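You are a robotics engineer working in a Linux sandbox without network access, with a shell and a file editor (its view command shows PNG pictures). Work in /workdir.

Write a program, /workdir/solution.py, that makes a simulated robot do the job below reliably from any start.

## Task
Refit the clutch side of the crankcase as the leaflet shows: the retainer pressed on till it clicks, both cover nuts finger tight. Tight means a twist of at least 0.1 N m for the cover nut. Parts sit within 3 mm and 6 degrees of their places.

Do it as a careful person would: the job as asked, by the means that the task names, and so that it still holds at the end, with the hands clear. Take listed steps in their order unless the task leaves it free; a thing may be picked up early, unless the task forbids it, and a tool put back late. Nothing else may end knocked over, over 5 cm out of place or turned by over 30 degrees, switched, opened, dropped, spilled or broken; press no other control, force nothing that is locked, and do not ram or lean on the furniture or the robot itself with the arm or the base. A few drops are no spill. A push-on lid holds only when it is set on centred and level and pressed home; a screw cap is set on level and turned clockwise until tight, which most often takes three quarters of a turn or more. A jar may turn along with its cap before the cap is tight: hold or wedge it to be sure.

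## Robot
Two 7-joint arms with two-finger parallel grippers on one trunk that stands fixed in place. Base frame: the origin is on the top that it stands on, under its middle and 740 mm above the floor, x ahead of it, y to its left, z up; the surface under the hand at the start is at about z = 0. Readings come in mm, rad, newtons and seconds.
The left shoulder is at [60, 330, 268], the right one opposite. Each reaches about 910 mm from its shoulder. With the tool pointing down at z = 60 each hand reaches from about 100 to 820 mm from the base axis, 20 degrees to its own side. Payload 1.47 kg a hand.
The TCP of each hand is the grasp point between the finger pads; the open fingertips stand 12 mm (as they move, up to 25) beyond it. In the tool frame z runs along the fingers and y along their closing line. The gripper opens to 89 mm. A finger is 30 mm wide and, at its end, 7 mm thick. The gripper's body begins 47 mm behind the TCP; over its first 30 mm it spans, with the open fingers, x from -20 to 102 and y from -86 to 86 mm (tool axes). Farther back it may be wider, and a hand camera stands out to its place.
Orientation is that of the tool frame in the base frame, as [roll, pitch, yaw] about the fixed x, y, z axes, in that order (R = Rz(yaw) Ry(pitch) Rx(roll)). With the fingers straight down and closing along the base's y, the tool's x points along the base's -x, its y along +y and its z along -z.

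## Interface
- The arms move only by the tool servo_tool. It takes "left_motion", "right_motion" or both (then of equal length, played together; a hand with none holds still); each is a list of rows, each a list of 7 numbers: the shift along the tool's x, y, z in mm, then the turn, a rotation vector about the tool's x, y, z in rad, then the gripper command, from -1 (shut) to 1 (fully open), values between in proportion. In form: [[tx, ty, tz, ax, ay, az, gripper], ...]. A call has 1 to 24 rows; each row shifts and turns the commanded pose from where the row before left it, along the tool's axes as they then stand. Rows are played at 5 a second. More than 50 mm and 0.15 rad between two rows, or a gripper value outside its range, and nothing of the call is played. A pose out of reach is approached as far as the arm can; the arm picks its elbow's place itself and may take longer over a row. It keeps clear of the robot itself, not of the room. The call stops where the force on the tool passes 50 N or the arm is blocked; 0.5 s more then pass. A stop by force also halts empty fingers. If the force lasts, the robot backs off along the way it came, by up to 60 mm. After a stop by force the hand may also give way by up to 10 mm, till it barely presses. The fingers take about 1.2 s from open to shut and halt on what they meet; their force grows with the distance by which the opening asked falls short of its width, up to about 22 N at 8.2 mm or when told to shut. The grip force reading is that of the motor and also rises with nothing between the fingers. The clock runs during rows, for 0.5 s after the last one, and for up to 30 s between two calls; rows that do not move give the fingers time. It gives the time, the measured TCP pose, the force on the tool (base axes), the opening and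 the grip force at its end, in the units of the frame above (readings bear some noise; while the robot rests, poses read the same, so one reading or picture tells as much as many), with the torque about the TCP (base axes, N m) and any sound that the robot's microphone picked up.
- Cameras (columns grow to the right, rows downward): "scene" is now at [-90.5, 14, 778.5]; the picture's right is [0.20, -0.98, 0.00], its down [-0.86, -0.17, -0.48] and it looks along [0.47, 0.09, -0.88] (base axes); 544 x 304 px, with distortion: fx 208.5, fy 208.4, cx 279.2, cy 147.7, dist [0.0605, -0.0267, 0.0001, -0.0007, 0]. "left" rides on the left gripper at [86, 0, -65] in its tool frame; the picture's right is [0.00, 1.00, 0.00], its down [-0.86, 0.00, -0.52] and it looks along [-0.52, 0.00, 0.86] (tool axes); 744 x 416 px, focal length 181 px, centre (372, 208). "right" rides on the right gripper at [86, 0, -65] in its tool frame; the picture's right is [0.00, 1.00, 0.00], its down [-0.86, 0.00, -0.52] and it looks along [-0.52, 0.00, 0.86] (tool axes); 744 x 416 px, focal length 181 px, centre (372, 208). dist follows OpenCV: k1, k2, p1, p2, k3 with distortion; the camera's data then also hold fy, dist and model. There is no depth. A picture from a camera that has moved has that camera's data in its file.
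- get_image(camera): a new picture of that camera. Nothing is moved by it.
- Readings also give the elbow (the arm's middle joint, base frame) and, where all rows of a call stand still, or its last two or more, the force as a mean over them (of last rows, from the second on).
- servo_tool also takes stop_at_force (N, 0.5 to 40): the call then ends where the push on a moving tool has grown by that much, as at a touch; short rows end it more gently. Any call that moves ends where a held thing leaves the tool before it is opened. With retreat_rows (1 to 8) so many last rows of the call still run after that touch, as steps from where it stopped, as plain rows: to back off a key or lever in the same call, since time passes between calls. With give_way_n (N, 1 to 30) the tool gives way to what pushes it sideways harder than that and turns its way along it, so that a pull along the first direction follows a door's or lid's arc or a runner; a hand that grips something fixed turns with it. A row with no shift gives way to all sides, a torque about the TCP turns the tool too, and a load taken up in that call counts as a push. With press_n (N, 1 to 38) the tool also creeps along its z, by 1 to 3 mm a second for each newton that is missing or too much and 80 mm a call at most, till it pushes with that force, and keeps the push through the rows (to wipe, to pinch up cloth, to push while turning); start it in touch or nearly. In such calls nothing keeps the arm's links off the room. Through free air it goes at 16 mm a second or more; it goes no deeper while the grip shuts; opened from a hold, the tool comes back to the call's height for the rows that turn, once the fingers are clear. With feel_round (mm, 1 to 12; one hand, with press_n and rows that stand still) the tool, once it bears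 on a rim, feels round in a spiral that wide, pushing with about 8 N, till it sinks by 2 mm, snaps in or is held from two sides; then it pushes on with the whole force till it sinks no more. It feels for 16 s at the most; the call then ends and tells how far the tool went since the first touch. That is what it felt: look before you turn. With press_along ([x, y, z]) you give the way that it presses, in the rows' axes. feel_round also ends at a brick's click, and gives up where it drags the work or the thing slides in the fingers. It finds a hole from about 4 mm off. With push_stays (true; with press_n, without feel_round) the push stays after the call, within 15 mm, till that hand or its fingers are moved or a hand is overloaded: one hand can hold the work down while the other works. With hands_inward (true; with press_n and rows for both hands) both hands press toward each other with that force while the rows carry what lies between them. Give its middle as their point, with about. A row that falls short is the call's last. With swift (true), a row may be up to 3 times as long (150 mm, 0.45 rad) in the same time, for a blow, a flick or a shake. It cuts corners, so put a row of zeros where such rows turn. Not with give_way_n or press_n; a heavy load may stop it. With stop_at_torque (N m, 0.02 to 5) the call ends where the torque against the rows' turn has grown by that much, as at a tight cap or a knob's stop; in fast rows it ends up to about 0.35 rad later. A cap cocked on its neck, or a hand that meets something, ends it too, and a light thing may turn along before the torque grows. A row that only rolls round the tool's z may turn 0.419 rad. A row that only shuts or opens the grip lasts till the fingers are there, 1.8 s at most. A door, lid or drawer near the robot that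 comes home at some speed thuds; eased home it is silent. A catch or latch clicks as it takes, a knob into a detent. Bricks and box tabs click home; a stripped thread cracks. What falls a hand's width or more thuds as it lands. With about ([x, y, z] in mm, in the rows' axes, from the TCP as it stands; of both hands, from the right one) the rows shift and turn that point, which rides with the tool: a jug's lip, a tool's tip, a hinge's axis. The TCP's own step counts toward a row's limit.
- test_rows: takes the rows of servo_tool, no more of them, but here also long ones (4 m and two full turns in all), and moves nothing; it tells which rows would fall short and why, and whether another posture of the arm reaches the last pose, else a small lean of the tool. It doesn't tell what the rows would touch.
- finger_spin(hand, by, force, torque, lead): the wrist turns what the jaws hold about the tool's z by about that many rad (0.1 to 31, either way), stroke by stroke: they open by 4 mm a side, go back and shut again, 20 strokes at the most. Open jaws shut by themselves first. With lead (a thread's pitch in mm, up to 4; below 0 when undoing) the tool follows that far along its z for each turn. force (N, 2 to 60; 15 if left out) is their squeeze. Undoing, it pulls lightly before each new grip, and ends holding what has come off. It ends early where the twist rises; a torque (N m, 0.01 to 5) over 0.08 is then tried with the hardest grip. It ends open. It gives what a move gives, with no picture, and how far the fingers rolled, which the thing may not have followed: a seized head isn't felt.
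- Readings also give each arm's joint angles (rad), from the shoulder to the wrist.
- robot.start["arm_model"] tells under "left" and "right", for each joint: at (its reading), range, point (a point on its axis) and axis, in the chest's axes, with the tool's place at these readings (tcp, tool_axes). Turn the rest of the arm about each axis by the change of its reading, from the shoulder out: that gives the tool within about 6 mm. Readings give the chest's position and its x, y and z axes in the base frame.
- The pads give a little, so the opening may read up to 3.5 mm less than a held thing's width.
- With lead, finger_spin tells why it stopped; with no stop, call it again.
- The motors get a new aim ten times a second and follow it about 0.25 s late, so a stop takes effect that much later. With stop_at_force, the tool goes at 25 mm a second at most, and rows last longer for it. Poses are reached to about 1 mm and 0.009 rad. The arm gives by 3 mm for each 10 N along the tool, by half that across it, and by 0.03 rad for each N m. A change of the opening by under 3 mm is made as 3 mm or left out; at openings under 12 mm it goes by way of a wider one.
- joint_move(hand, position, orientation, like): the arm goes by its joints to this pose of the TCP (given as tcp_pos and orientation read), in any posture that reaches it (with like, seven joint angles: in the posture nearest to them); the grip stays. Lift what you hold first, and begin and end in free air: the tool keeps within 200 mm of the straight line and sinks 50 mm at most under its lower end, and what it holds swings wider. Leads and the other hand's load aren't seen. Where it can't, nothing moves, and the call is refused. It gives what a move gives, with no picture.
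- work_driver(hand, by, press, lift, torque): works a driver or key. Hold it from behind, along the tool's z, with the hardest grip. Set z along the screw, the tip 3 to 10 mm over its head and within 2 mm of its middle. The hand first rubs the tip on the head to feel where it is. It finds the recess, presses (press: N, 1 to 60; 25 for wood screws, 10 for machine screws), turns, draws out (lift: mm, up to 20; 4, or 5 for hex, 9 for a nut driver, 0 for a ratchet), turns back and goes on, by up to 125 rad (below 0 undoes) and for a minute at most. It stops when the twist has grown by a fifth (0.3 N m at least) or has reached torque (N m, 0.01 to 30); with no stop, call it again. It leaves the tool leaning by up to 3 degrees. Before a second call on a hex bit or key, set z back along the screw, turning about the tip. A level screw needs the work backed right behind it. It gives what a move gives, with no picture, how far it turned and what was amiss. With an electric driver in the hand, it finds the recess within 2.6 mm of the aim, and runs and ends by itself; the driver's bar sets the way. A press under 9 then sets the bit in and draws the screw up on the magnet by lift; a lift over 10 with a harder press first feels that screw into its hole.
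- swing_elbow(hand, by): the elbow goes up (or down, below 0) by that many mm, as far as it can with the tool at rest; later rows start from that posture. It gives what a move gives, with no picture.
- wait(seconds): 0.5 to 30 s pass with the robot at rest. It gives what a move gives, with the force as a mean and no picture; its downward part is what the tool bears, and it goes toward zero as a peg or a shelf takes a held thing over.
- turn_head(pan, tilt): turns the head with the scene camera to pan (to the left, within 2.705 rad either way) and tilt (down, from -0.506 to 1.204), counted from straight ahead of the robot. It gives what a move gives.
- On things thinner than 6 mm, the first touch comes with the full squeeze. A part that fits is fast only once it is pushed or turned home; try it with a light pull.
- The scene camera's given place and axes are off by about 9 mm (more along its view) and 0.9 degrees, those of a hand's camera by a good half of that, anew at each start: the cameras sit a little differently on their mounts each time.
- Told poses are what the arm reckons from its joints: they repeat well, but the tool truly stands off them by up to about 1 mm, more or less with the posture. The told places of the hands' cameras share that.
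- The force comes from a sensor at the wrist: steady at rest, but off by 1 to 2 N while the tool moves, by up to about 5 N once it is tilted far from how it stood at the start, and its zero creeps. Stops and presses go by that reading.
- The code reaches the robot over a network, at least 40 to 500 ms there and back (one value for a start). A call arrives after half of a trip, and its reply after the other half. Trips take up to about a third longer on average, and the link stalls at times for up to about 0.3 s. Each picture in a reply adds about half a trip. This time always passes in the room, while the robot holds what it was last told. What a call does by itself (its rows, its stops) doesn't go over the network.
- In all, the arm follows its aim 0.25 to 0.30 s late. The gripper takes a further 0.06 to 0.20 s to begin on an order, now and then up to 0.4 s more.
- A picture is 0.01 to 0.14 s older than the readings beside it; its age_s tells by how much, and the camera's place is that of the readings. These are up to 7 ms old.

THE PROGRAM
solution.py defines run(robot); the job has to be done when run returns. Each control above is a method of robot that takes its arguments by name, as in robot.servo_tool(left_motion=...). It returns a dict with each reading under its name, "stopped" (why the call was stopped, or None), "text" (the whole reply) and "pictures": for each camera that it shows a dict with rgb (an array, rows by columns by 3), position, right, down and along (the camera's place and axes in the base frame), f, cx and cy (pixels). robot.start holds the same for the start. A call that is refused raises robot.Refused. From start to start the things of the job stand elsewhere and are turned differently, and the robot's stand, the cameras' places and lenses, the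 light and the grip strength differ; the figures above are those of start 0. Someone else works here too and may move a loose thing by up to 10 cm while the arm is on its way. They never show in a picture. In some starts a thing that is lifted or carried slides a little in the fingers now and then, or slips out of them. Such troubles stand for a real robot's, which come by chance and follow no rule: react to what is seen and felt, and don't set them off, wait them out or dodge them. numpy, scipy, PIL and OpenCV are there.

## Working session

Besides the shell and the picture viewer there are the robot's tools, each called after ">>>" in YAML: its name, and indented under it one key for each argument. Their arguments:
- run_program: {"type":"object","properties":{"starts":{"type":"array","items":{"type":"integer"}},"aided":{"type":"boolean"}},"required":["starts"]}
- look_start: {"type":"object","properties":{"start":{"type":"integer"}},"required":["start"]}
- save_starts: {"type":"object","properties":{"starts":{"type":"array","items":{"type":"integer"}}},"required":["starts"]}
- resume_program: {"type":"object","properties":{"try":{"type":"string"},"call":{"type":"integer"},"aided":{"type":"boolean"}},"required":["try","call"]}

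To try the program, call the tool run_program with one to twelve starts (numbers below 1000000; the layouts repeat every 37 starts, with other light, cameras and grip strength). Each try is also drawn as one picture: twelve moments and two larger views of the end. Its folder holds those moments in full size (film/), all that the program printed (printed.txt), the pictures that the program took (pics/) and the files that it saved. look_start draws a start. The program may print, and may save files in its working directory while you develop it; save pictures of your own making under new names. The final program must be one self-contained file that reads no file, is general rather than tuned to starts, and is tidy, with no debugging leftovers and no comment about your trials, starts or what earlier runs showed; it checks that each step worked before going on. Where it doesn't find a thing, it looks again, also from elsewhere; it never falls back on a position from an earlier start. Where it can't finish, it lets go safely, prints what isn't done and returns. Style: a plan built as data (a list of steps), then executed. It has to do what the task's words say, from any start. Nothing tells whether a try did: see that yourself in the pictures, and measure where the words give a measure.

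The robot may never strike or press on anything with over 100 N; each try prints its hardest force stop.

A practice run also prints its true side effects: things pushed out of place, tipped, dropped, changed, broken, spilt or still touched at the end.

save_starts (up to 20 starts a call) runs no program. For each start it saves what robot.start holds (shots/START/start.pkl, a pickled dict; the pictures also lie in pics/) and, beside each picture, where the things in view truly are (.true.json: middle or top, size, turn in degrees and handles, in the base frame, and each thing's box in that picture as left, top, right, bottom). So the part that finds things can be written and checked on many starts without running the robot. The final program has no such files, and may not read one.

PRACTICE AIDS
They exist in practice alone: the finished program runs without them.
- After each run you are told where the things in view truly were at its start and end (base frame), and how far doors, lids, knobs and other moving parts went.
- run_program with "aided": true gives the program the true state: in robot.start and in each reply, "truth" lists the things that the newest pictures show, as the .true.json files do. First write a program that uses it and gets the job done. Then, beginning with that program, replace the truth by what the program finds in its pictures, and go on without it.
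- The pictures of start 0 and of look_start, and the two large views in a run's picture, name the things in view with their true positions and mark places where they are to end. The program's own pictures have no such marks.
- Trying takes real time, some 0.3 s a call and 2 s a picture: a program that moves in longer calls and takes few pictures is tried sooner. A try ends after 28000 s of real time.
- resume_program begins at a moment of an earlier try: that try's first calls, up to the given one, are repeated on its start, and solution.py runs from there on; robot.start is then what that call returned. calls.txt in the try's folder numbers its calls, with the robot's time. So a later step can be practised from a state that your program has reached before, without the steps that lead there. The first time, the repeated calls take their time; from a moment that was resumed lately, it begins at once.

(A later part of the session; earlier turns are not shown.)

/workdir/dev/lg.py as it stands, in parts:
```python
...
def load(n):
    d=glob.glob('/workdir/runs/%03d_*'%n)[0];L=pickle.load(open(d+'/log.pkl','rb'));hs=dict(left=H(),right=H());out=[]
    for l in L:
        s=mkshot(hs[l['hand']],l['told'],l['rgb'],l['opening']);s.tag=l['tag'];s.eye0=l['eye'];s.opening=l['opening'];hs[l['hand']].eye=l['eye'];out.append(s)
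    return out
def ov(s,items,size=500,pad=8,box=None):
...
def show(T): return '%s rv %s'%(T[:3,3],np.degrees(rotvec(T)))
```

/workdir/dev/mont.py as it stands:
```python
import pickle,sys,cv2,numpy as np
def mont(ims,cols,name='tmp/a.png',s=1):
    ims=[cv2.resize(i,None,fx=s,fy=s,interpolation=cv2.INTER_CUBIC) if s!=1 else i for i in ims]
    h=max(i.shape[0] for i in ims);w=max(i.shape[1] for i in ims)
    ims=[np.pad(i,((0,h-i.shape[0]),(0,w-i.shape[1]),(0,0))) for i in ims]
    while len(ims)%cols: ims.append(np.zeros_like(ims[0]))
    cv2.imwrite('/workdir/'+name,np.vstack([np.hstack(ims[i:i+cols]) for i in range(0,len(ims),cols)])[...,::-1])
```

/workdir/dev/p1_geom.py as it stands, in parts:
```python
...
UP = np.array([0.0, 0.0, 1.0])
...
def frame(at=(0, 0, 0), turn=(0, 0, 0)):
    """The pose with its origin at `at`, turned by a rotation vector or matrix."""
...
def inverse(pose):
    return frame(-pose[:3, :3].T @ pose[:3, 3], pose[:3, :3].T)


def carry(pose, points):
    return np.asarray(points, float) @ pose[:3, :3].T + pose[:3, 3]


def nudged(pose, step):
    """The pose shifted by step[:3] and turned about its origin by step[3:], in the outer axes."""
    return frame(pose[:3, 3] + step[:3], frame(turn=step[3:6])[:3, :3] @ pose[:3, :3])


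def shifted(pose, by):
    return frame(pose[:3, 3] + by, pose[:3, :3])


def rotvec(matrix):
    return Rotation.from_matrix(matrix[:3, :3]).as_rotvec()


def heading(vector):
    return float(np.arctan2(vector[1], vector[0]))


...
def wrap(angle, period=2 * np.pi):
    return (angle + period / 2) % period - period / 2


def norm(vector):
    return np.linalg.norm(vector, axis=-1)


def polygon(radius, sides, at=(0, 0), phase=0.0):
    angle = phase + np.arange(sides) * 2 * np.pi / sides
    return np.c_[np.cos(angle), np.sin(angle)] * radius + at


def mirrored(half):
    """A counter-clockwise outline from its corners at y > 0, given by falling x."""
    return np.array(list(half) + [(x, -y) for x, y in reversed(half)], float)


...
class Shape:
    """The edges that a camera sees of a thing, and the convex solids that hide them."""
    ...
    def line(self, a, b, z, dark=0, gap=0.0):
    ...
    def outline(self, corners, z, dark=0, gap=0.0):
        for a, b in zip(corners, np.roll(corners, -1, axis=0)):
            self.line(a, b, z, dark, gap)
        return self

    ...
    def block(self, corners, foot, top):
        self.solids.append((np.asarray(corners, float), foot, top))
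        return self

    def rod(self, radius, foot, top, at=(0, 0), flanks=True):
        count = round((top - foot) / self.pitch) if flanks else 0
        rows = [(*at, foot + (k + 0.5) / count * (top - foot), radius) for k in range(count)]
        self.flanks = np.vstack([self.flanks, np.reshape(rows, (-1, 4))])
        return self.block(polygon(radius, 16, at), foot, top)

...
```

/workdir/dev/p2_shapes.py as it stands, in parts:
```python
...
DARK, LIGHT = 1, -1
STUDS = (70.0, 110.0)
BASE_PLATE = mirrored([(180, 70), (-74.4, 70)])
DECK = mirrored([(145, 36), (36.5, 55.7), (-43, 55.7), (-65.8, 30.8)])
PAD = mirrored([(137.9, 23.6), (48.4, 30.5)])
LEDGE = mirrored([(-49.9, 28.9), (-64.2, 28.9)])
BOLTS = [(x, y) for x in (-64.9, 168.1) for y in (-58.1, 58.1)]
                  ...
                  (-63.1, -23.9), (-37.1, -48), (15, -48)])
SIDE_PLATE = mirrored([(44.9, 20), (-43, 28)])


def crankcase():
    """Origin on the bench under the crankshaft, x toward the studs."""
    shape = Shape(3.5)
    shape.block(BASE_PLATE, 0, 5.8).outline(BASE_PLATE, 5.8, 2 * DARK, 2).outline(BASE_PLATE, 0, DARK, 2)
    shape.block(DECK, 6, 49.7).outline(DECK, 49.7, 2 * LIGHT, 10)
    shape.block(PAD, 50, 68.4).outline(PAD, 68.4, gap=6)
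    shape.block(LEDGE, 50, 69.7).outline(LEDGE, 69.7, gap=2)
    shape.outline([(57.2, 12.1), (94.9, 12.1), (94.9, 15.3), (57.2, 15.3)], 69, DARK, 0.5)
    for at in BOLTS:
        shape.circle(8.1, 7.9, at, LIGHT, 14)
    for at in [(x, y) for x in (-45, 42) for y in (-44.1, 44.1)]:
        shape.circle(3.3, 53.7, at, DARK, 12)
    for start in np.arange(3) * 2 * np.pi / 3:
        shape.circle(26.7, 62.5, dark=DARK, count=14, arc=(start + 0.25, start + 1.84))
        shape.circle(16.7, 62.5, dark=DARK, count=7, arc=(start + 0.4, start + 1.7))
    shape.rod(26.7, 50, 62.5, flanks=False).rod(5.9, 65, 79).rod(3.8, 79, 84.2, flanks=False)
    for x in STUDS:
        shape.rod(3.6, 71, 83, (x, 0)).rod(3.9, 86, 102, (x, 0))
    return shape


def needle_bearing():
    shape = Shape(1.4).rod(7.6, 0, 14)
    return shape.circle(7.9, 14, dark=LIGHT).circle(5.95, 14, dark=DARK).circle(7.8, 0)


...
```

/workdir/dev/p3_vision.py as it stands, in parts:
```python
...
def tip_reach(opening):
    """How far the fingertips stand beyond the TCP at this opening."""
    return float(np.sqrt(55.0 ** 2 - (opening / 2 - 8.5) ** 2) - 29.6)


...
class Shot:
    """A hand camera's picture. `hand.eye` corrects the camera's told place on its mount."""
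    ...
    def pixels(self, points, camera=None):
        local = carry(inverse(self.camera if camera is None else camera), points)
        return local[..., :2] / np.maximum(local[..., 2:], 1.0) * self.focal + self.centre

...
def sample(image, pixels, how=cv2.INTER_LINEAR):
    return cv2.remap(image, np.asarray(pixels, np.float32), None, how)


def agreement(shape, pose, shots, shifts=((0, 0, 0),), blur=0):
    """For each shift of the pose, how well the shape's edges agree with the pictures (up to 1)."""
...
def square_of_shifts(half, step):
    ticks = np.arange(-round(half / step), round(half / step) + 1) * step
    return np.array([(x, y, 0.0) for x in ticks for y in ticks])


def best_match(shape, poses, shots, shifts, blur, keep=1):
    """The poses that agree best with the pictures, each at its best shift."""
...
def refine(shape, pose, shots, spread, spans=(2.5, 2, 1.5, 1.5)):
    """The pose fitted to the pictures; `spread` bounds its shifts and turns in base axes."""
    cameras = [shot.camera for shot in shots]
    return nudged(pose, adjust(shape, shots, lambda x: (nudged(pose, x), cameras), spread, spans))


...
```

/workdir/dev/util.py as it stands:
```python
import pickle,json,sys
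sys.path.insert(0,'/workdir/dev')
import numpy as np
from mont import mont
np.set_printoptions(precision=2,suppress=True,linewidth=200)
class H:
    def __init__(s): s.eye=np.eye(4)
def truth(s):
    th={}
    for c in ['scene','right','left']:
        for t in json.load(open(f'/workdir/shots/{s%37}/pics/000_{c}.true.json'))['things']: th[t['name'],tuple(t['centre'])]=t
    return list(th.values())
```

View /workdir/tmp/a.png

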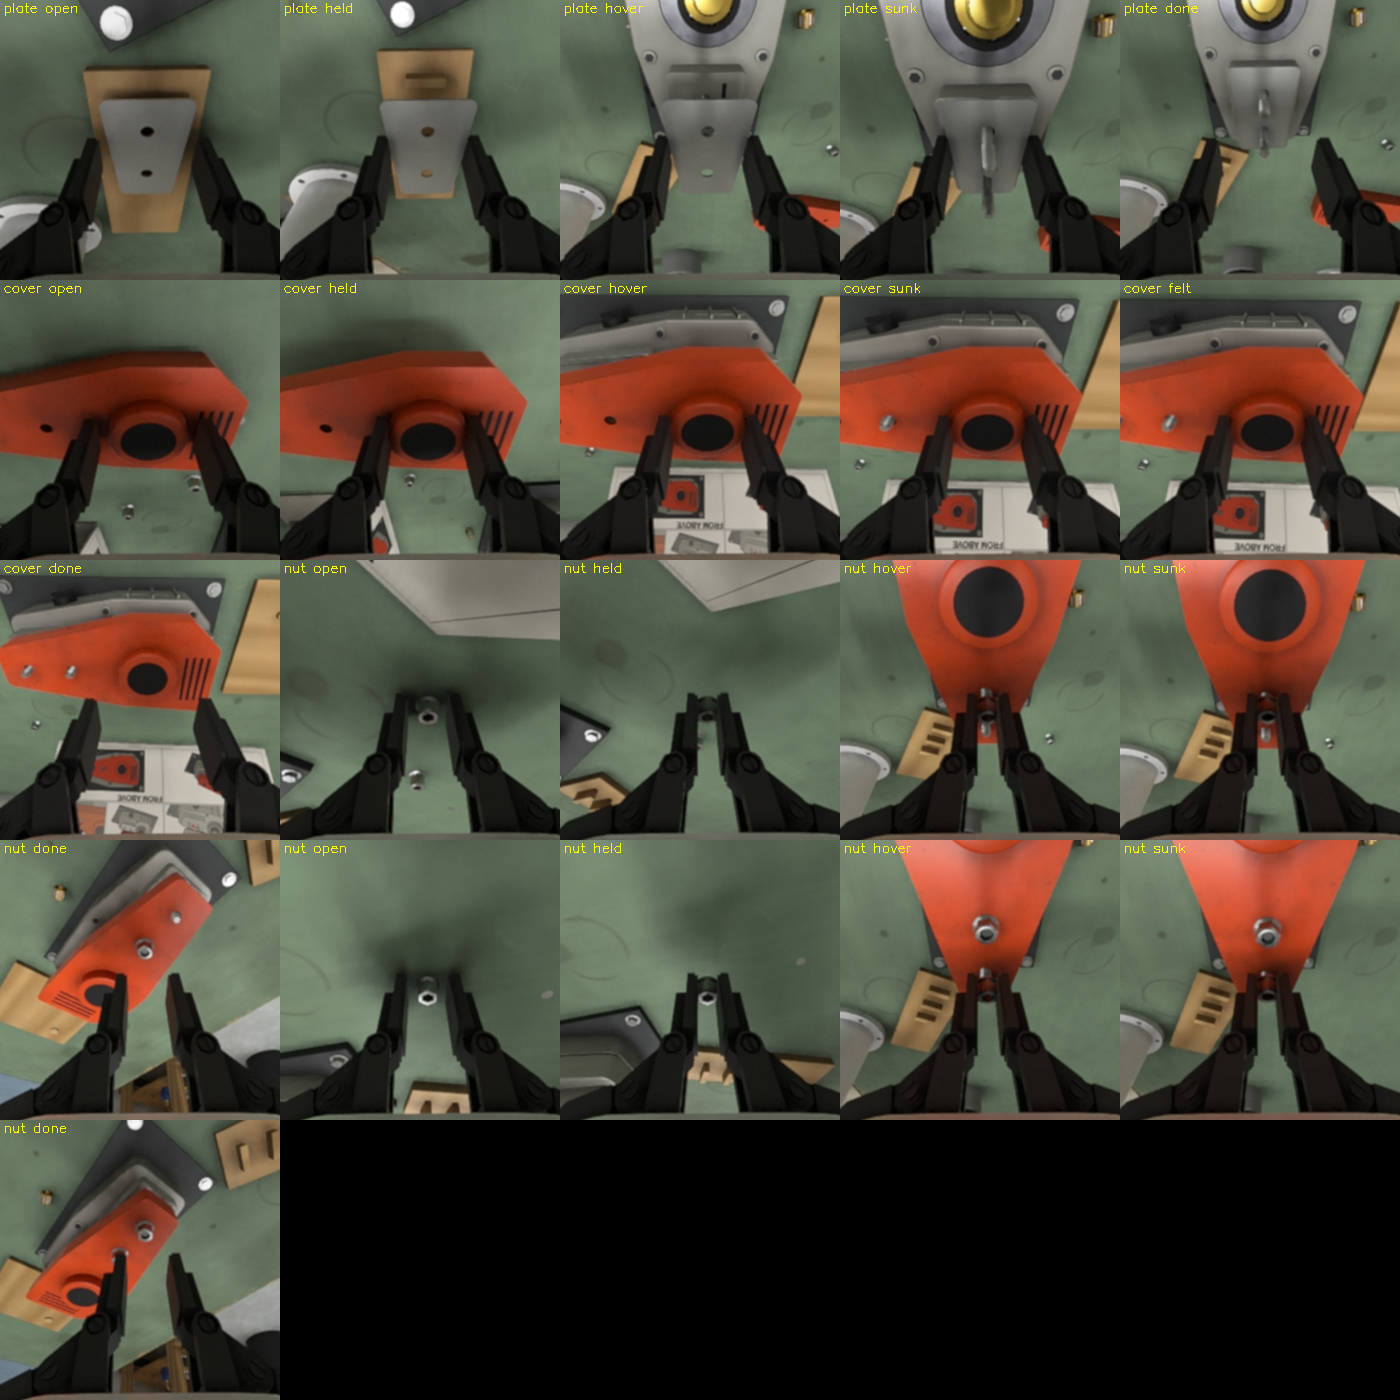

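```bash
cd /workdir/dev; python - <<'E'
from util import *
from p1_geom import *
C=pickle.load(open('../tmp/cases.pkl','rb'))
for s in range(37):
    c=C[s];out=[]
    for t in sorted(truth(s),key=lambda t:t['name']):
        n=t['name']
        if not any(k in n for k in('board','leaflet','plate')): continue
        p=np.array(t['centre']);q=carry(inverse(c),p)
        out.append('%s(%d,%d,%d°%s)'%(n.split()[0 if 'board' in n else -1][:3],q[0],q[1],np.degrees(wrap(np.radians(t['yaw'])-heading(c[:,0]))),' %s %s'%(t['size'],t['foot_top_z']) if s<2 else ''))
    sh=carry(inverse(c),(60,330 if s!=26 else -330,0))
    print(s,' '.join(out),'shoulder',sh[:2].round())
E
python - <<'E'
import sys;sys.path.insert(0,'/workdir/dev')
from lg import *
S=load(12)+load(11)
mont([S[i].rgb.astype(np.uint8) for i in (1,2)]+[s.rgb.astype(np.uint8) for s in load(11)[:3]]+[s.rgb.astype(np.uint8) for s in load(11) if s.tag=='sprocket a'],2)
E
```

```text
0 lea(-80,331,0° [420.0, 193.0, 265.0] [0.0, 265.0]) pla(271,-35,-12° [88.0, 56.0, 2.0] [22.0, 24.0]) shoulder [ 230. -247.]
1 nar(249,-128,27° [200.0, 76.0, 22.0] [0.0, 22.0]) pla(210,-148,27° [88.0, 56.0, 2.0] [22.0, 24.0]) shoulder [ 426. -249.]
2 lea(90,333,-11°) nar(355,-41,4°) squ(-217,18,0°) pla(310,-44,4°) shoulder [ 271. -243.]
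3 nar(312,-20,5°) squ(-237,-8,3°) pla(268,-25,5°) shoulder [  71. -193.]
4 lea(-73,310,9°) squ(-187,58,-6°) pla(280,-98,-13°) shoulder [ 236. -238.]
5 lea(158,319,-4°) nar(326,-29,12°) pla(283,-38,12°) shoulder [ 335. -248.]
6 lea(52,262,0°) squ(-258,-1,-2°) pla(254,-119,27°) shoulder [ 326. -244.]
7 lea(21,348,0°) squ(-211,-112,1°) pla(314,-28,-11°) shoulder [ 335. -244.]
8 lea(-4,362,1°) nar(303,-70,-23°) squ(-253,59,10°) pla(263,-52,-23°) shoulder [ 223. -239.]
9 nar(369,-15,-3°) squ(-206,80,12°) pla(324,-13,-3°) shoulder [ 383. -242.]
10 lea(11,319,-8°) pla(310,-7,-2°) shoulder [ 241. -249.]
11 lea(150,339,-2°) nar(215,-135,35°) pla(180,-160,35°) shoulder [ 438. -243.]
12 lea(-75,275,3°) pla(297,-76,23°) shoulder [ 322. -236.]
13 lea(-42,340,6°) nar(339,-115,-2°) squ(-204,22,0°) pla(295,-113,-2°) shoulder [ 331. -244.]
14 lea(0,323,0°) pla(205,-104,23°) shoulder [ 331. -239.]
15 lea(107,331,-2°) squ(-225,-62,22°) pla(261,-88,-19°) shoulder [ 236. -249.]
16 lea(-42,336,0°) nar(283,-101,-25°) squ(-214,9,0°) pla(244,-82,-25°) shoulder [ 326. -248.]
17 lea(-44,352,6°) squ(-213,20,0°) pla(287,-123,-2°) shoulder [ 324. -242.]
18 nar(306,-24,6°) squ(-200,-51,4°) pla(263,-29,6°) shoulder [ 426. -237.]
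19 lea(168,335,6°) nar(333,-33,-3°) pla(288,-30,-3°) shoulder [ 436. -243.]
20 lea(-34,303,-3°) squ(-195,0,0°) pla(149,-153,2°) shoulder [ -23. -197.]
21 nar(260,-124,31°) squ(-234,9,-16°) pla(222,-147,31°) shoulder [ 431. -239.]
22 nar(203,-111,27°) pla(164,-131,27°) shoulder [ 420. -239.]
23 lea(96,316,2°) nar(318,-31,0°) pla(274,-31,0°) shoulder [ 432. -246.]
24 lea(58,329,4°) nar(314,-77,9°) pla(271,-84,9°) shoulder [ 429. -243.]
25 lea(-45,321,1°) nar(310,2,-4°) squ(-208,18,0°) pla(267,6,-4°) shoulder [ 332. -238.]
26 lea(42,311,-4°) nar(296,-158,32°) pla(259,-182,32°) shoulder [423. 239.]
27 lea(62,328,6°) nar(269,-102,26°) squ(-203,-83,6°) pla(229,-122,26°) shoulder [ 335. -244.]
28 nar(318,-96,-7°) squ(-227,-40,0°) pla(274,-91,-7°) shoulder [ 327. -240.]
29 lea(51,300,15°) nar(349,-33,-4°) pla(305,-30,-4°) shoulder [ 332. -252.]
30 lea(4,292,1°) pla(245,-111,22°) shoulder [ 331. -247.]
31 lea(-71,305,7°) nar(296,-122,-5°) squ(-244,-13,22°) pla(252,-117,-5°) shoulder [ 328. -244.]
32 nar(216,-141,27°) pla(177,-161,27°) shoulder [ 429. -241.]
33 lea(145,327,0°) nar(324,-18,-1°) squ(-209,14,0°) pla(280,-17,-1°) shoulder [ 327. -249.]
34 lea(-73,318,14°) squ(-247,-39,-17°) pla(264,-109,7°) shoulder [ -26. -198.]
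35 lea(78,339,0°) nar(342,-29,3°) squ(-206,13,0°) pla(299,-32,3°) shoulder [ 334. -240.]
36 lea(16,326,4°) nar(317,-30,2°) squ(-259,63,28°) pla(273,-31,2°) shoulder [ 224. -248.]
```

View /workdir/tmp/a.png

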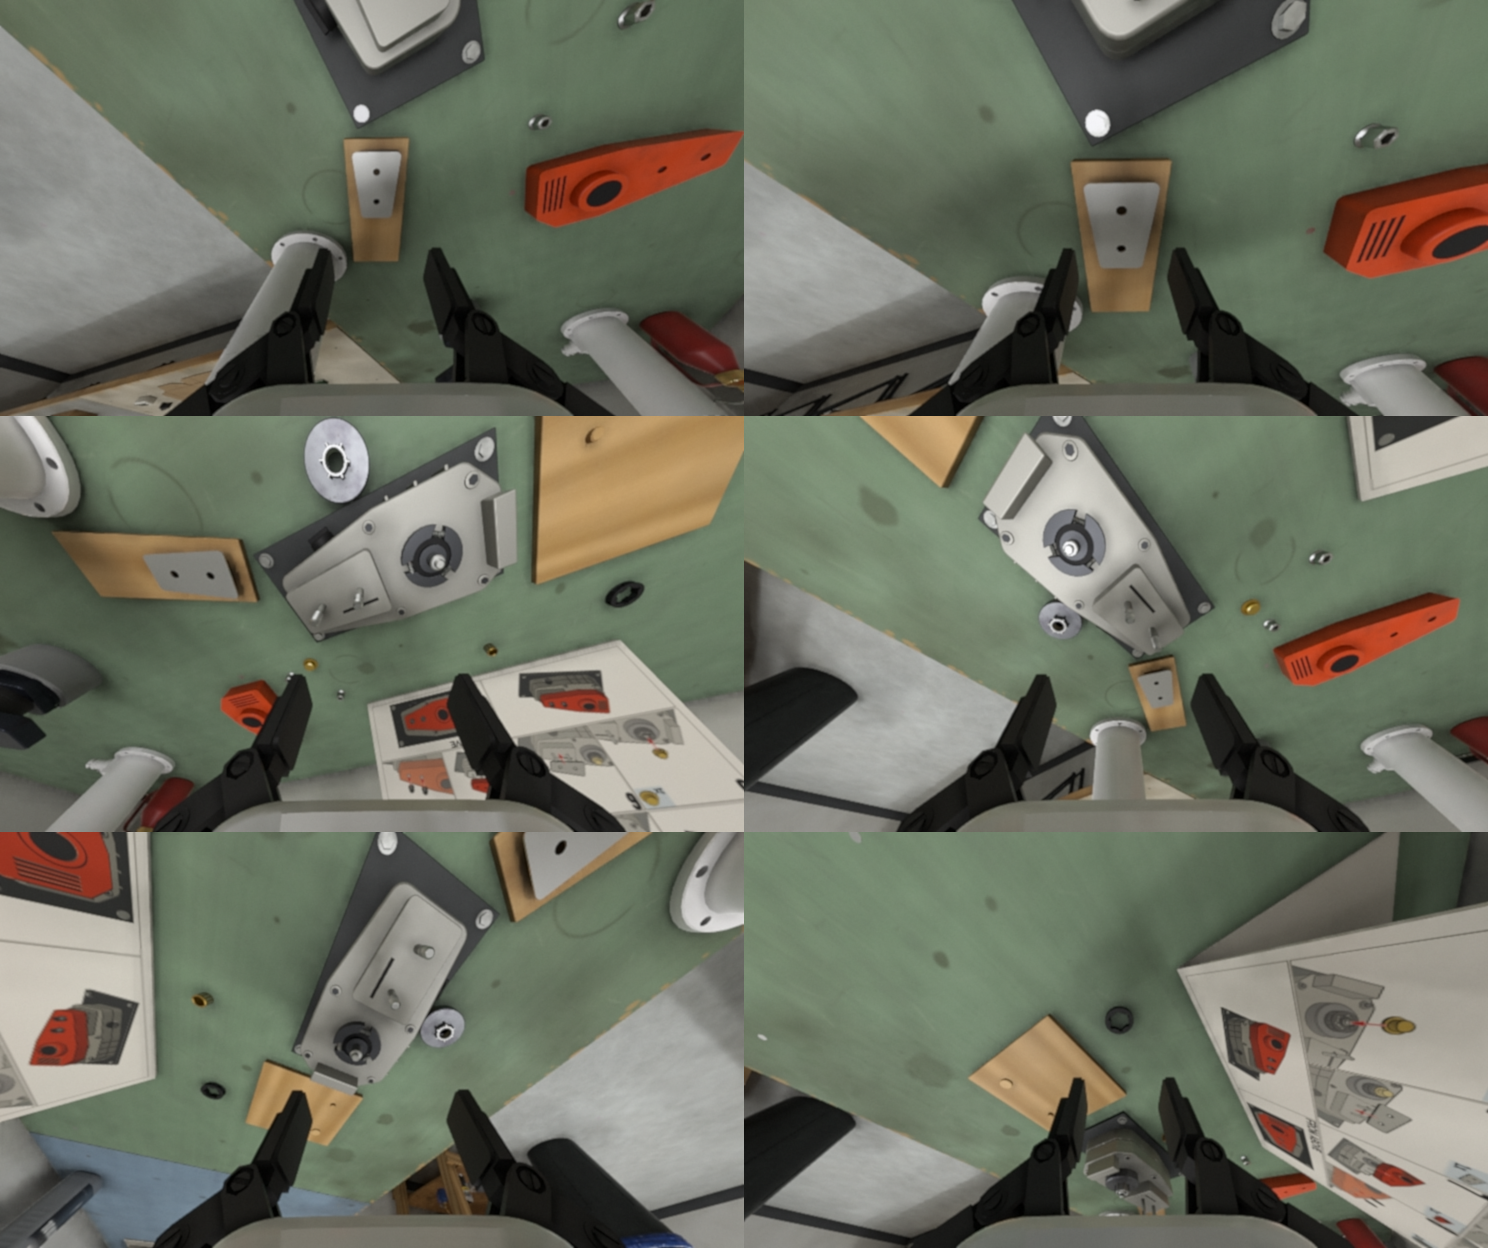

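```bash
cd /workdir/dev; python - <<'E'
from lg import *
S=load(11);h=S[0].hand
case=frame((464.49,390.02,0),UP*np.radians(-135.03))
def page(L=297,W=420):
    sh=Shape(8);o=np.array([(W/2,0),(W/2,L),(-W/2,L),(-W/2,0)],float)
    return sh.outline(o,0,LIGHT,3)
base=frame((733,175,0),UP*np.radians(-136))
P=base@frame((0,-96.5,2),(np.radians(63),0,0))
sh=page();shots=S[:3]+[s for s in S if s.tag in('sprocket a','bearing a','retainer a')]
P=best_match(sh,[P],shots,square_of_shifts(12,1.5),1)[0][1]
P=refine(sh,P,shots,(5,5,3,.05,.05,.05),(6,4,3,2,1.5));print(show(inverse(base)@P),agreement(sh,P,shots))
ims=[ov(s,[(sh,P)],420) for s in shots]
# side features of the case, laid on z=25 and z=8
def ortho(s,z):
    xs=np.arange(-100,200,.5);ys=np.arange(-100,110,.5)
    pts=carry(case,np.dstack([*np.meshgrid(xs,ys),np.full((len(ys),len(xs)),z)]))
    im=sample(s.rgb,s.pixels(pts),cv2.INTER_CUBIC).clip(0,255);im=((im/255)**.7*255).astype(np.uint8)
    for x in range(-100,200,20): cv2.line(im,((x+100)*2,0),((x+100)*2,999),(255,255,0) if x%100==0 else (90,90,200),1)
    for y in range(-100,110,20): cv2.line(im,(0,(y+100)*2),(999,(y+100)*2),(255,255,0) if y%100==0 else (90,90,200),1)
    return im
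mont(ims,3)
d=[s for s in S if s.tag in('drum a','drum b')]
mont([ortho(S[0],30),ortho(S[2],30),ortho(d[0],30),ortho(S[0],12)],2,'tmp/b.png')
E
```

```text
[ -0.16 -97.64   4.53] rv [60.03 -0.44 -0.37] [0.91]
```

View /workdir/tmp/a.png

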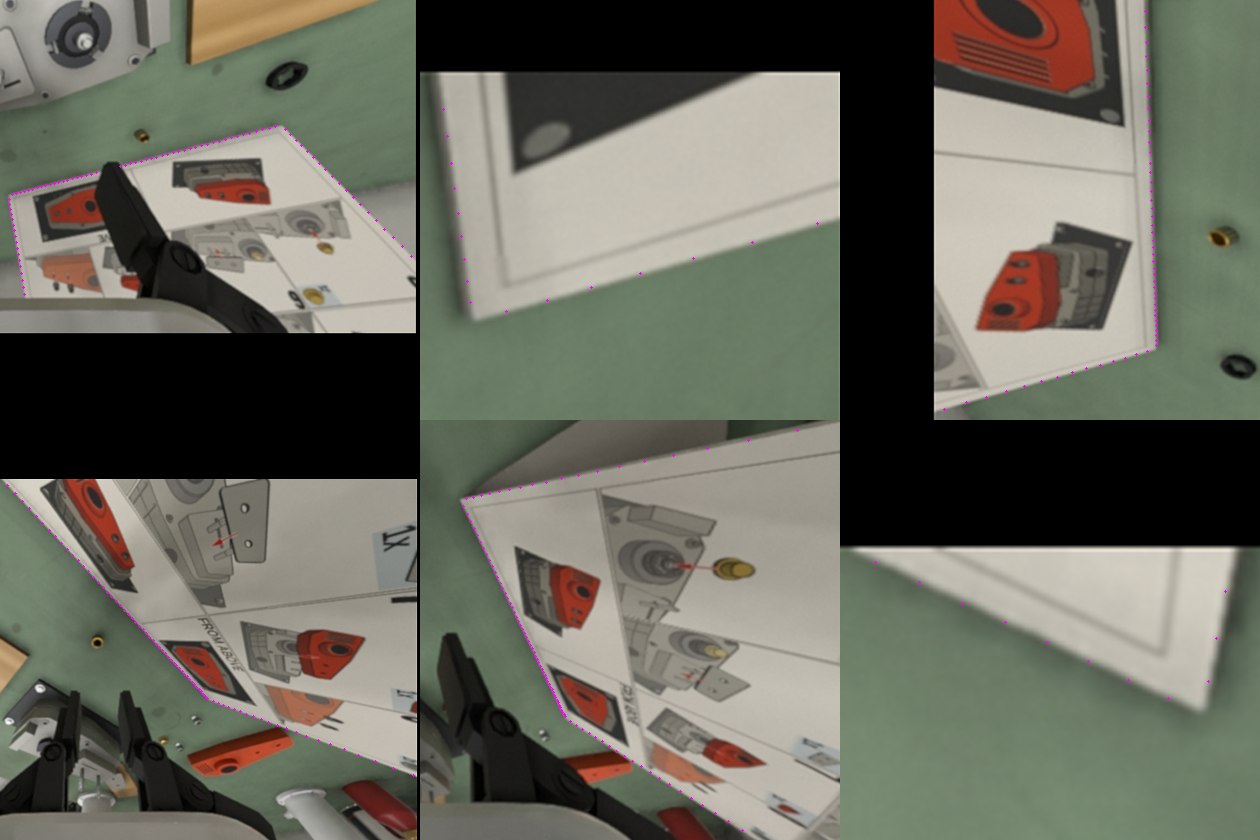

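View /workdir/tmp/b.png

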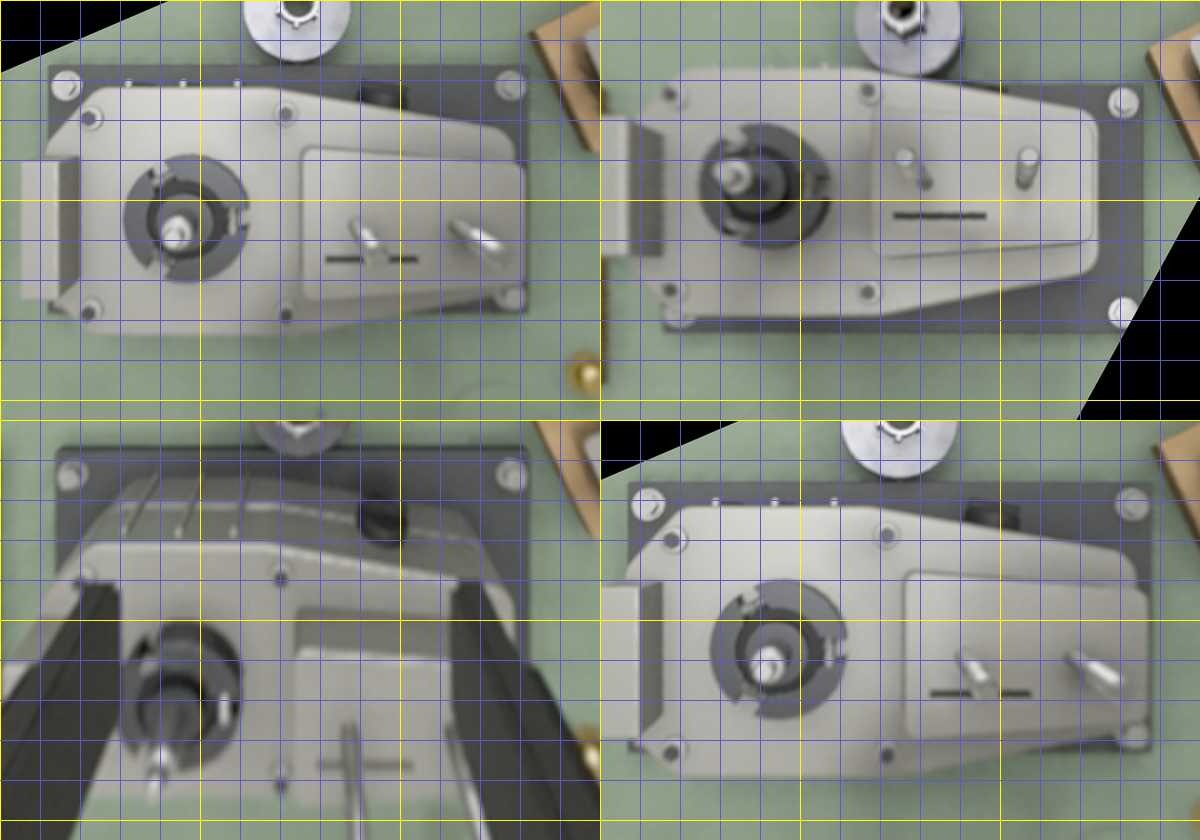

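```bash
cd /workdir; cat > dev/p4_hand.py <<'E'
from p3_vision import *
#---
# ---------------------------------------------------------------- the hands

FULL_OPENING = 89.0
WRIST_BACK, WRIST_ASIDE = 247.0, 76.0        # from the TCP to the wrist's middle
WRIST_NEAR, WRIST_FAR = 152.0, 643.0         # from the shoulder to the wrist's middle
MOST_TURN = 2.75                             # of the camera, from the arm's outer side


class Mishap(Exception):
    """Something did not go as meant; the step starts afresh."""


def pointing_down(at, yaw, lean=0.0):
    """A tool pose with the camera on the side `yaw`; a lean above 0 lifts the camera."""
    return frame(at, UP * yaw) @ frame(turn=(0, -lean, 0)) @ np.diag((1.0, -1.0, -1.0, 1.0))


class Hand:
    def __init__(self, robot, name):
        self.robot, self.name = robot, name
        start = robot.start
        chest = frame(start["chest position"], np.transpose(start["chest axes"]))
        self.shoulder = carry(chest, start["arm_model"][name]["point"][1])
        self.eye, self.offset = np.eye(4), np.zeros(3)
        self.asked, self.load = FULL_OPENING, None
        self.note(start)

    def note(self, reply):
        def reading(what):
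            return np.array(reply[f"{self.name}_{what}"], float)

        turn = Rotation.from_euler("xyz", reading("orientation")).as_matrix()
        self.pose = frame(reading("tcp_pos") + self.offset, turn)
        self.opening, self.force = float(reading("gripper_width")), reading("wrist_force")
        self.elbow, self.reply = reading("elbow"), reply

    def look(self):
        """A new picture; the camera's place also tells the tool's pose most exactly."""
        shot = Shot(self, self.robot.get_image(camera=self.name)["pictures"][self.name], self.opening)
        self.offset += shot.tool[:3, 3] - self.pose[:3, 3]
        self.pose = shot.tool
        return shot

    def to_arm(self, poses):
        """Poses as the arm sees them: radius, bearing and height from the shoulder's axis,
        the camera's turn from the outer side, and the tool's lean outward and sideways."""
        out = poses[..., :3, 3] - self.shoulder
        bearing = np.arctan2(out[..., 1], out[..., 0])
        x, z = poses[..., :3, 0], poses[..., :3, 2]
        level = x[..., :2] + z[..., :2] * x[..., 2:] / (1 - z[..., 2:])
        turn = wrap(np.arctan2(level[..., 1], level[..., 0]) - bearing)
        lean, way = np.arccos(np.clip(-z[..., 2], -1, 1)), np.arctan2(z[..., 1], z[..., 0]) - bearing
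        return np.stack([norm(out[..., :2]), bearing, poses[..., 2, 3], turn,
                         lean * np.cos(way), lean * np.sin(way)], -1)

    def from_arm(self, state):
        radius, bearing, z, turn, outward, sideways = state
        local = frame((radius, 0, z), (sideways, -outward, 0)) @ pointing_down((0, 0, 0), turn)
        return frame((*self.shoulder[:2], 0), UP * bearing) @ local

    def wrist(self, poses):
        along = poses[..., :3, 2]
        on_axis = poses[..., :3, 3] - WRIST_BACK * along
        inward = (self.shoulder - poses[..., :3, 3]) * (1, 1, 0)
        aside = inward + (along - UP) * (inward * along).sum(-1, keepdims=True) / (along[..., 2:] - 1)
        return on_axis + WRIST_ASIDE * aside / norm(aside)[..., None]

    def strain(self, poses):
        """About 0 for poses that the arm takes with ease, infinite for those out of reach."""
        span, turn = norm(self.wrist(poses) - self.shoulder), np.abs(self.to_arm(poses)[..., 3])
        cost = np.maximum(190 - span, 0) / 60 + np.maximum(span - 610, 0) / 50 + 0.5 * (turn / MOST_TURN) ** 2
        return np.where((span > WRIST_NEAR) & (span < WRIST_FAR) & (turn < MOST_TURN), cost, np.inf)

    def swing(self, start, end, step=30.0):
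        """Poses from one to the other round the shoulder, so the wrist never winds up."""
        a, b = self.to_arm(start), self.to_arm(end)
        change = np.abs(b - a)
        length = norm(np.array([change[0], change[1] * max(a[0], b[0]), change[2]]))
        turn = abs(b[1] + b[3] - a[1] - a[3]) + norm(change[4:]) + change[1] * max(norm(a[4:]), norm(b[4:]))
        count = int(max(length / step, turn / 0.135)) + 1
        return np.array([self.from_arm(a + (b - a) * k / count) for k in range(count + 1)])

    def rows(self, poses):
        poses = [self.pose] + list(poses)
        steps = [inverse(a) @ b for a, b in zip(poses, poses[1:])]
        grip = float(np.clip(2 * self.asked / FULL_OPENING - 1, -1, 1))
        return [[*map(float, step[:3, 3]), *map(float, rotvec(step)), grip] for step in steps]

    def can_follow(self, poses):
        picked = np.unique(np.linspace(0, len(poses) - 1, 23).round().astype(int))
        try:
            reply = self.robot.test_rows(**{self.name + "_motion": self.rows([poses[k] for k in picked])})
        except self.robot.Refused:
            return False
        return "every row is in reach" in reply["text"]

    def play(self, poses, rest=1, **options):
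        """Runs through the poses and rests for some rows. Tells whether it got to the end."""
        poses = list(poses) or [self.pose]
        rows = self.rows(poses + poses[-1:] * rest)
        for first in range(0, len(rows), 24):
            self.note(self.robot.servo_tool(**{self.name + "_motion": rows[first:first + 24]}, **options))
            if self.load and self.opening < self.load.width - 5:
                raise Mishap(f"the {self.load.part.name} left the fingers")
            if self.reply["stopped"] or "out of reach" in self.reply["text"]:
                return False
        return True

    def move(self, end, step=30.0, rest=1, **options):
        return self.play(straight(self.pose, end, step), rest, **options)

    def rise(self, by, **options):
        return self.move(shifted(self.pose, UP * by), **options)

    def set_opening(self, opening):
        self.asked = min(opening, FULL_OPENING)
        self.play([])


def straight(start, end, step=30.0):
    shift, turn = end[:3, 3] - start[:3, 3], rotvec(end[:3, :3] @ start[:3, :3].T)
    count = int(max(norm(shift) / step, norm(turn) / 0.135)) + 1
    return [nudged(start, np.r_[shift, turn] * (k + 1) / count) for k in range(count)]
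E
cat > dev/p5_room.py <<'E'
from p4_hand import *
#---
# ---------------------------------------------------------------- keeping clear

CELL, CORNER, CELLS = 2.0, np.array([-400.0, -1200.0]), (800, 1200)
MARGINS = (2, 5, 10, 15, 22)                 # by which obstacles are widened, level by level
LOWEST_FLIGHT = 28.0


def finger_points(opening):
    profile = ((0, 0), (3.5, 0), (7, 0), (7, 8), (12, 17), (12, 28), (20, 38), (0, 10), (0, 22))
    return np.array([(x, side * (opening / 2 + out), tip_reach(opening) - back)
                     for x in np.linspace(-15, 15, 9) for side in (1, -1) for out, back in profile])


def body_points(opening):
    half, tip = opening / 2, tip_reach(opening)
    links = [(x, side * (half + out), tip - back) for x in (-16, 0, 16) for side in (1, -1)
             for out, back in ((12, 46), (26, 54), (36, 62))]
    body = [(x, y, z) for xs, z in (((-20, 0, 20), -46), ((-38, 38), -76), ((-38, 38), -125))
            for x in xs for y in np.linspace(-54, 54, 7)]
    camera = [(x, y, z) for x, z in ((44, -47), (64, -47), (84, -47), (102, -47), (106, -70), (106, -95))
              for y in (-26, -9, 9, 26)]
    wrist = [(x, y, z) for x, y in polygon(48, 8) for z in (-170, -215, -260)]
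    return np.array(links + body + camera + wrist)


def carry_all(poses, points):
    return points @ poses[:, :3, :3].transpose(0, 2, 1) + poses[:, None, :3, 3]


class Room:
    """What stands where on the bench, kept as maps of height."""

    def __init__(self):
        self.things, self._maps = {}, None

    def put(self, name, shape, pose):
        self.things[name], self._maps = (shape, pose), None

    def remove(self, name):
        if self.things.pop(name, None):
            self._maps = None

    def maps(self):
        if self._maps is None:
            solids = [carry(pose, [(*corner, z) for corner in corners for z in (foot, top)])
                      for shape, pose in self.things.values() for corners, foot, top in shape.solids]
            heights = np.zeros(CELLS, np.float32)
            for points in sorted(solids, key=lambda points: points[:, 2].max()):
                hull = cv2.convexHull(np.round((points[:, 1::-1] - CORNER[::-1]) / CELL * 16).astype(np.int32))
                cv2.fillConvexPoly(heights, hull, float(points[:, 2].max()), shift=4)
            self._maps = [cv2.dilate(heights, disc(margin / CELL)) for margin in MARGINS] + [heights]
        return self._maps

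    def height(self, points, level=-1):
        cell = np.clip(np.rint((points[..., :2] - CORNER) / CELL).astype(int), 0, np.subtract(CELLS, 1))
        return self.maps()[level][cell[..., 0], cell[..., 1]]

    def gap(self, points, level):
        return (points[..., 2] - self.height(points, level)).min(-1)

    def headroom(self, hand, poses, opening, level=0):
        """How far the hand could sink from each pose before it, or its arm, meets something."""
        wide = min(level + 2, len(MARGINS) - 1)
        wrist = hand.wrist(poses)[:, None]
        centres = wrist + np.linspace(0, 0.6, 5)[:, None] * (hand.shoulder - wrist)
        ball = np.r_[np.c_[polygon(45, 8), np.full(8, -25)], [(0, 0, -50)]]
        arm = (centres[:, :, None] + ball).reshape(len(poses), -1, 3)
        bulk = np.concatenate([carry_all(poses, body_points(opening)), arm], 1)
        return np.minimum(self.gap(carry_all(poses, finger_points(opening)), level), self.gap(bulk, wide) - 5)

    def lift_for(self, hand, poses, opening):
        """How much higher each pose has to be to be passed through at speed."""
        points = finger_points(opening)
        gap = self.headroom(hand, poses, opening, 3)
        if hand.load:
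            outline = hand.load.points()
            gap = np.minimum(gap, self.gap(carry_all(poses, outline), 4))
            points = np.vstack([points, outline])
        return np.maximum(np.maximum(14 - gap, LOWEST_FLIGHT - carry_all(poses, points)[..., 2].min(1)), 0)

    def route(self, hand, end, opening=None):
        """Poses that lead up, across and down to `end`, no higher than need be."""
        poses = hand.swing(hand.pose, end)
        openings = {hand.opening, hand.opening if opening is None else opening}
        heights = poses[:, 2, 3] + np.max([self.lift_for(hand, poses, each) for each in openings], 0)
        way = np.r_[0, np.cumsum(norm(np.diff(poses[:, :2, 3], axis=0)) + 8)]
        poses[:, 2, 3] = (heights - 0.6 * np.maximum(np.abs(way - way[:, None]) - 20, 0)).max(1)
        corners = [hand.pose, *poses, end]
        return [pose for a, b in zip(corners, corners[1:]) if np.abs(a - b).max() > 1e-6
                for pose in straight(a, b, 40.0 if abs(a[2, 3] - b[2, 3]) < 30 else 30.0)] or [end]

    def travel(self, hand, end, opening=None, rest=1):
        """Goes to a pose in free air; the fingers take the new opening on the way."""
        route = self.route(hand, end, opening)
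        if opening is not None:
            hand.asked = min(opening, FULL_OPENING)
        if not hand.play(route, rest):
            raise Mishap("the way was blocked or out of reach")


def disc(radius):
    ticks = np.arange(-int(radius), int(radius) + 1)
    return (np.hypot(ticks, ticks[:, None]) <= radius + 0.3).astype(np.uint8)
E
python - <<'E'
p='/workdir/dev/p2_shapes.py';s=open(p).read()
s=s.replace('''def needle_bearing():''','''def crankcase_bulk():
    """All of the crankcase that a finger could meet."""
    shape = Shape(1).block(BASE_PLATE, 0, 8).block((DECK - (40, 0)) * (1.01, 1.04) + (40, 0), 8, 52)
    shape.block(PAD, 52, 70).block(LEDGE, 52, 72).block(rectangle(79, 104, -61, -40), 15, 43)
    for at in BOLTS:
        shape.rod(8, 8, 14, at, False)
    for x in STUDS:
        shape.rod(4, 70, 103, (x, 0), False)
    return shape.rod(27, 52, 63, flanks=False).rod(12, 52, 66, flanks=False).rod(6, 66, 85, flanks=False)


def leaflet_bulk():
    """Origin under the middle of the page's lower edge, y toward the back."""
    shape = Shape(1)
    for front in np.arange(0, 150, 6.0):
        shape.block(rectangle(-211, 211, front - 2, 195), 0, min(8 + (front + 6) * np.tan(PAGE_LEAN), 266))
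    return shape


def needle_bearing():''')
s=s.replace('''

def crankcase():''','''PAGE, PAGE_LEAN = rectangle(-210, 210, 0, 297), np.radians(60)


def crankcase():''',1).replace("SIDE_PLATE = mirrored([(44.9, 20), (-43, 28)])PAGE","SIDE_PLATE = mirrored([(44.9, 20), (-43, 28)])\nPAGE")
open(p,'w').write(s)
p='/workdir/dev/p1_geom.py';s=open(p).read()
s=s.replace('''def mirrored(half):''','''def rectangle(x0, x1, y0, y1):
    return np.array([(x1, y0), (x1, y1), (x0, y1), (x0, y0)], float)


def mirrored(half):''')
open(p,'w').write(s)
p='/workdir/dev/p3_vision.py';s=open(p).read()
s+='''

# ---------------------------------------------------------------- the leaflet

PAGE_EDGES = Shape(8).outline(PAGE, 0, LIGHT, 3)
ON_STAND = frame((0, 0, 4), (PAGE_LEAN, 0, 0))


def find_leaflet(case, shots):
    """Score and pose of the leaflet, which stands behind the crankcase and faces it."""
    poses = [case @ frame((x, y, 0), UP * yaw) @ ON_STAND for x in range(-320, 400, 80)
             for y in (160, 240, 320) for yaw in np.radians(np.arange(-21, 22, 3))]
    shifts = square_of_shifts(40, 8) @ case[:3, :3].T
    found = []
    for _, pose in best_match(PAGE_EDGES, poses, shots, shifts, 2.5, 4):
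        pose = refine(PAGE_EDGES, pose, shots, (10, 10, 1, 0, 0, 0.05), (6, 4, 2))
        found.append((agreement(PAGE_EDGES, pose, shots, blur=1.0)[0], pose @ inverse(ON_STAND)))
    return max(found, key=lambda match: match[0])
'''
open(p,'w').write(s)
E
sed -n 1,18p dev/p2_shapes.py; cd dev; python - <<'E'
from lg import *
from p5_room import *
import time
S=load(11);h=S[0].hand
case=frame((464.49,390.02,0),UP*np.radians(-135.03))
t=time.time();sc,P=find_leaflet(case,S[:3]);print(sc,show(inverse(case)@P),time.time()-t)
st=pickle.load(open('../shots/16/start.pkl','rb'))
class R: start=st
L=Hand(R,'left');print(L.shoulder)
for i in range(3):
    x=np.r_[400,.3,100,np.random.uniform(-2,2),np.random.uniform(-.6,.6,2)];T=L.from_arm(x);print(x-L.to_arm(T),norm(L.wrist(T)-(T[:3,3]-247*T[:3,2])),(L.wrist(T)-(T[:3,3]-247*T[:3,2]))@T[:3,2])
T=L.from_arm((400,0,30,0,.5,0));print(T,L.wrist(T), pointing_down((0,0,0),0,.5))
E
```

```text
from p1_geom import *
#---
# Shades of an edge: the outline's inside is DARK or LIGHT against its outside. Twice that
# marks an edge that shows only against the background, not against its own side face.
DARK, LIGHT = 1, -1
STUDS = (70.0, 110.0)
BASE_PLATE = mirrored([(180, 70), (-74.4, 70)])
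DECK = mirrored([(145, 36), (36.5, 55.7), (-43, 55.7), (-65.8, 30.8)])
PAD = mirrored([(137.9, 23.6), (48.4, 30.5)])
LEDGE = mirrored([(-49.9, 28.9), (-64.2, 28.9)])
BOLTS = [(x, y) for x in (-64.9, 168.1) for y in (-58.1, 58.1)]
COVER = np.array([(135, -20.1), (135, 20.1), (25.2, 44.2), (-63.1, 50.2),
                  (-63.1, -23.9), (-37.1, -48), (15, -48)])
SIDE_PLATE = mirrored([(44.9, 20), (-43, 28)])
PAGE, PAGE_LEAN = rectangle(-210, 210, 0, 297), np.radians(60)


def crankcase():
0.80554886810491 [-39.24 244.27   0.52] rv [ 0.    0.   -1.32] 3.0048105716705322
[ 60.  330.2 268.1]
[0. 0. 0. 0. 0. 0.] 75.99999999999997 1.2506566071182635e-14
[0. 0. 0. 0. 0. 0.] 75.99999999999999 -2.5775704143280486e-14
[ 0.  0.  0.  0.  0. -0.] 76.0 2.9268243671756326e-14
[[  0.88   0.     0.48 460.  ]
 [  0.    -1.     0.   330.2 ]
 [  0.48   0.    -0.88  30.  ]
 [  0.     0.     0.     1.  ]] [274.89 330.2  210.33] [[ 0.88  0.    0.48  0.  ]
 [ 0.   -1.    0.    0.  ]
 [ 0.48  0.   -0.88  0.  ]
 [ 0.    0.    0.    1.  ]]
```

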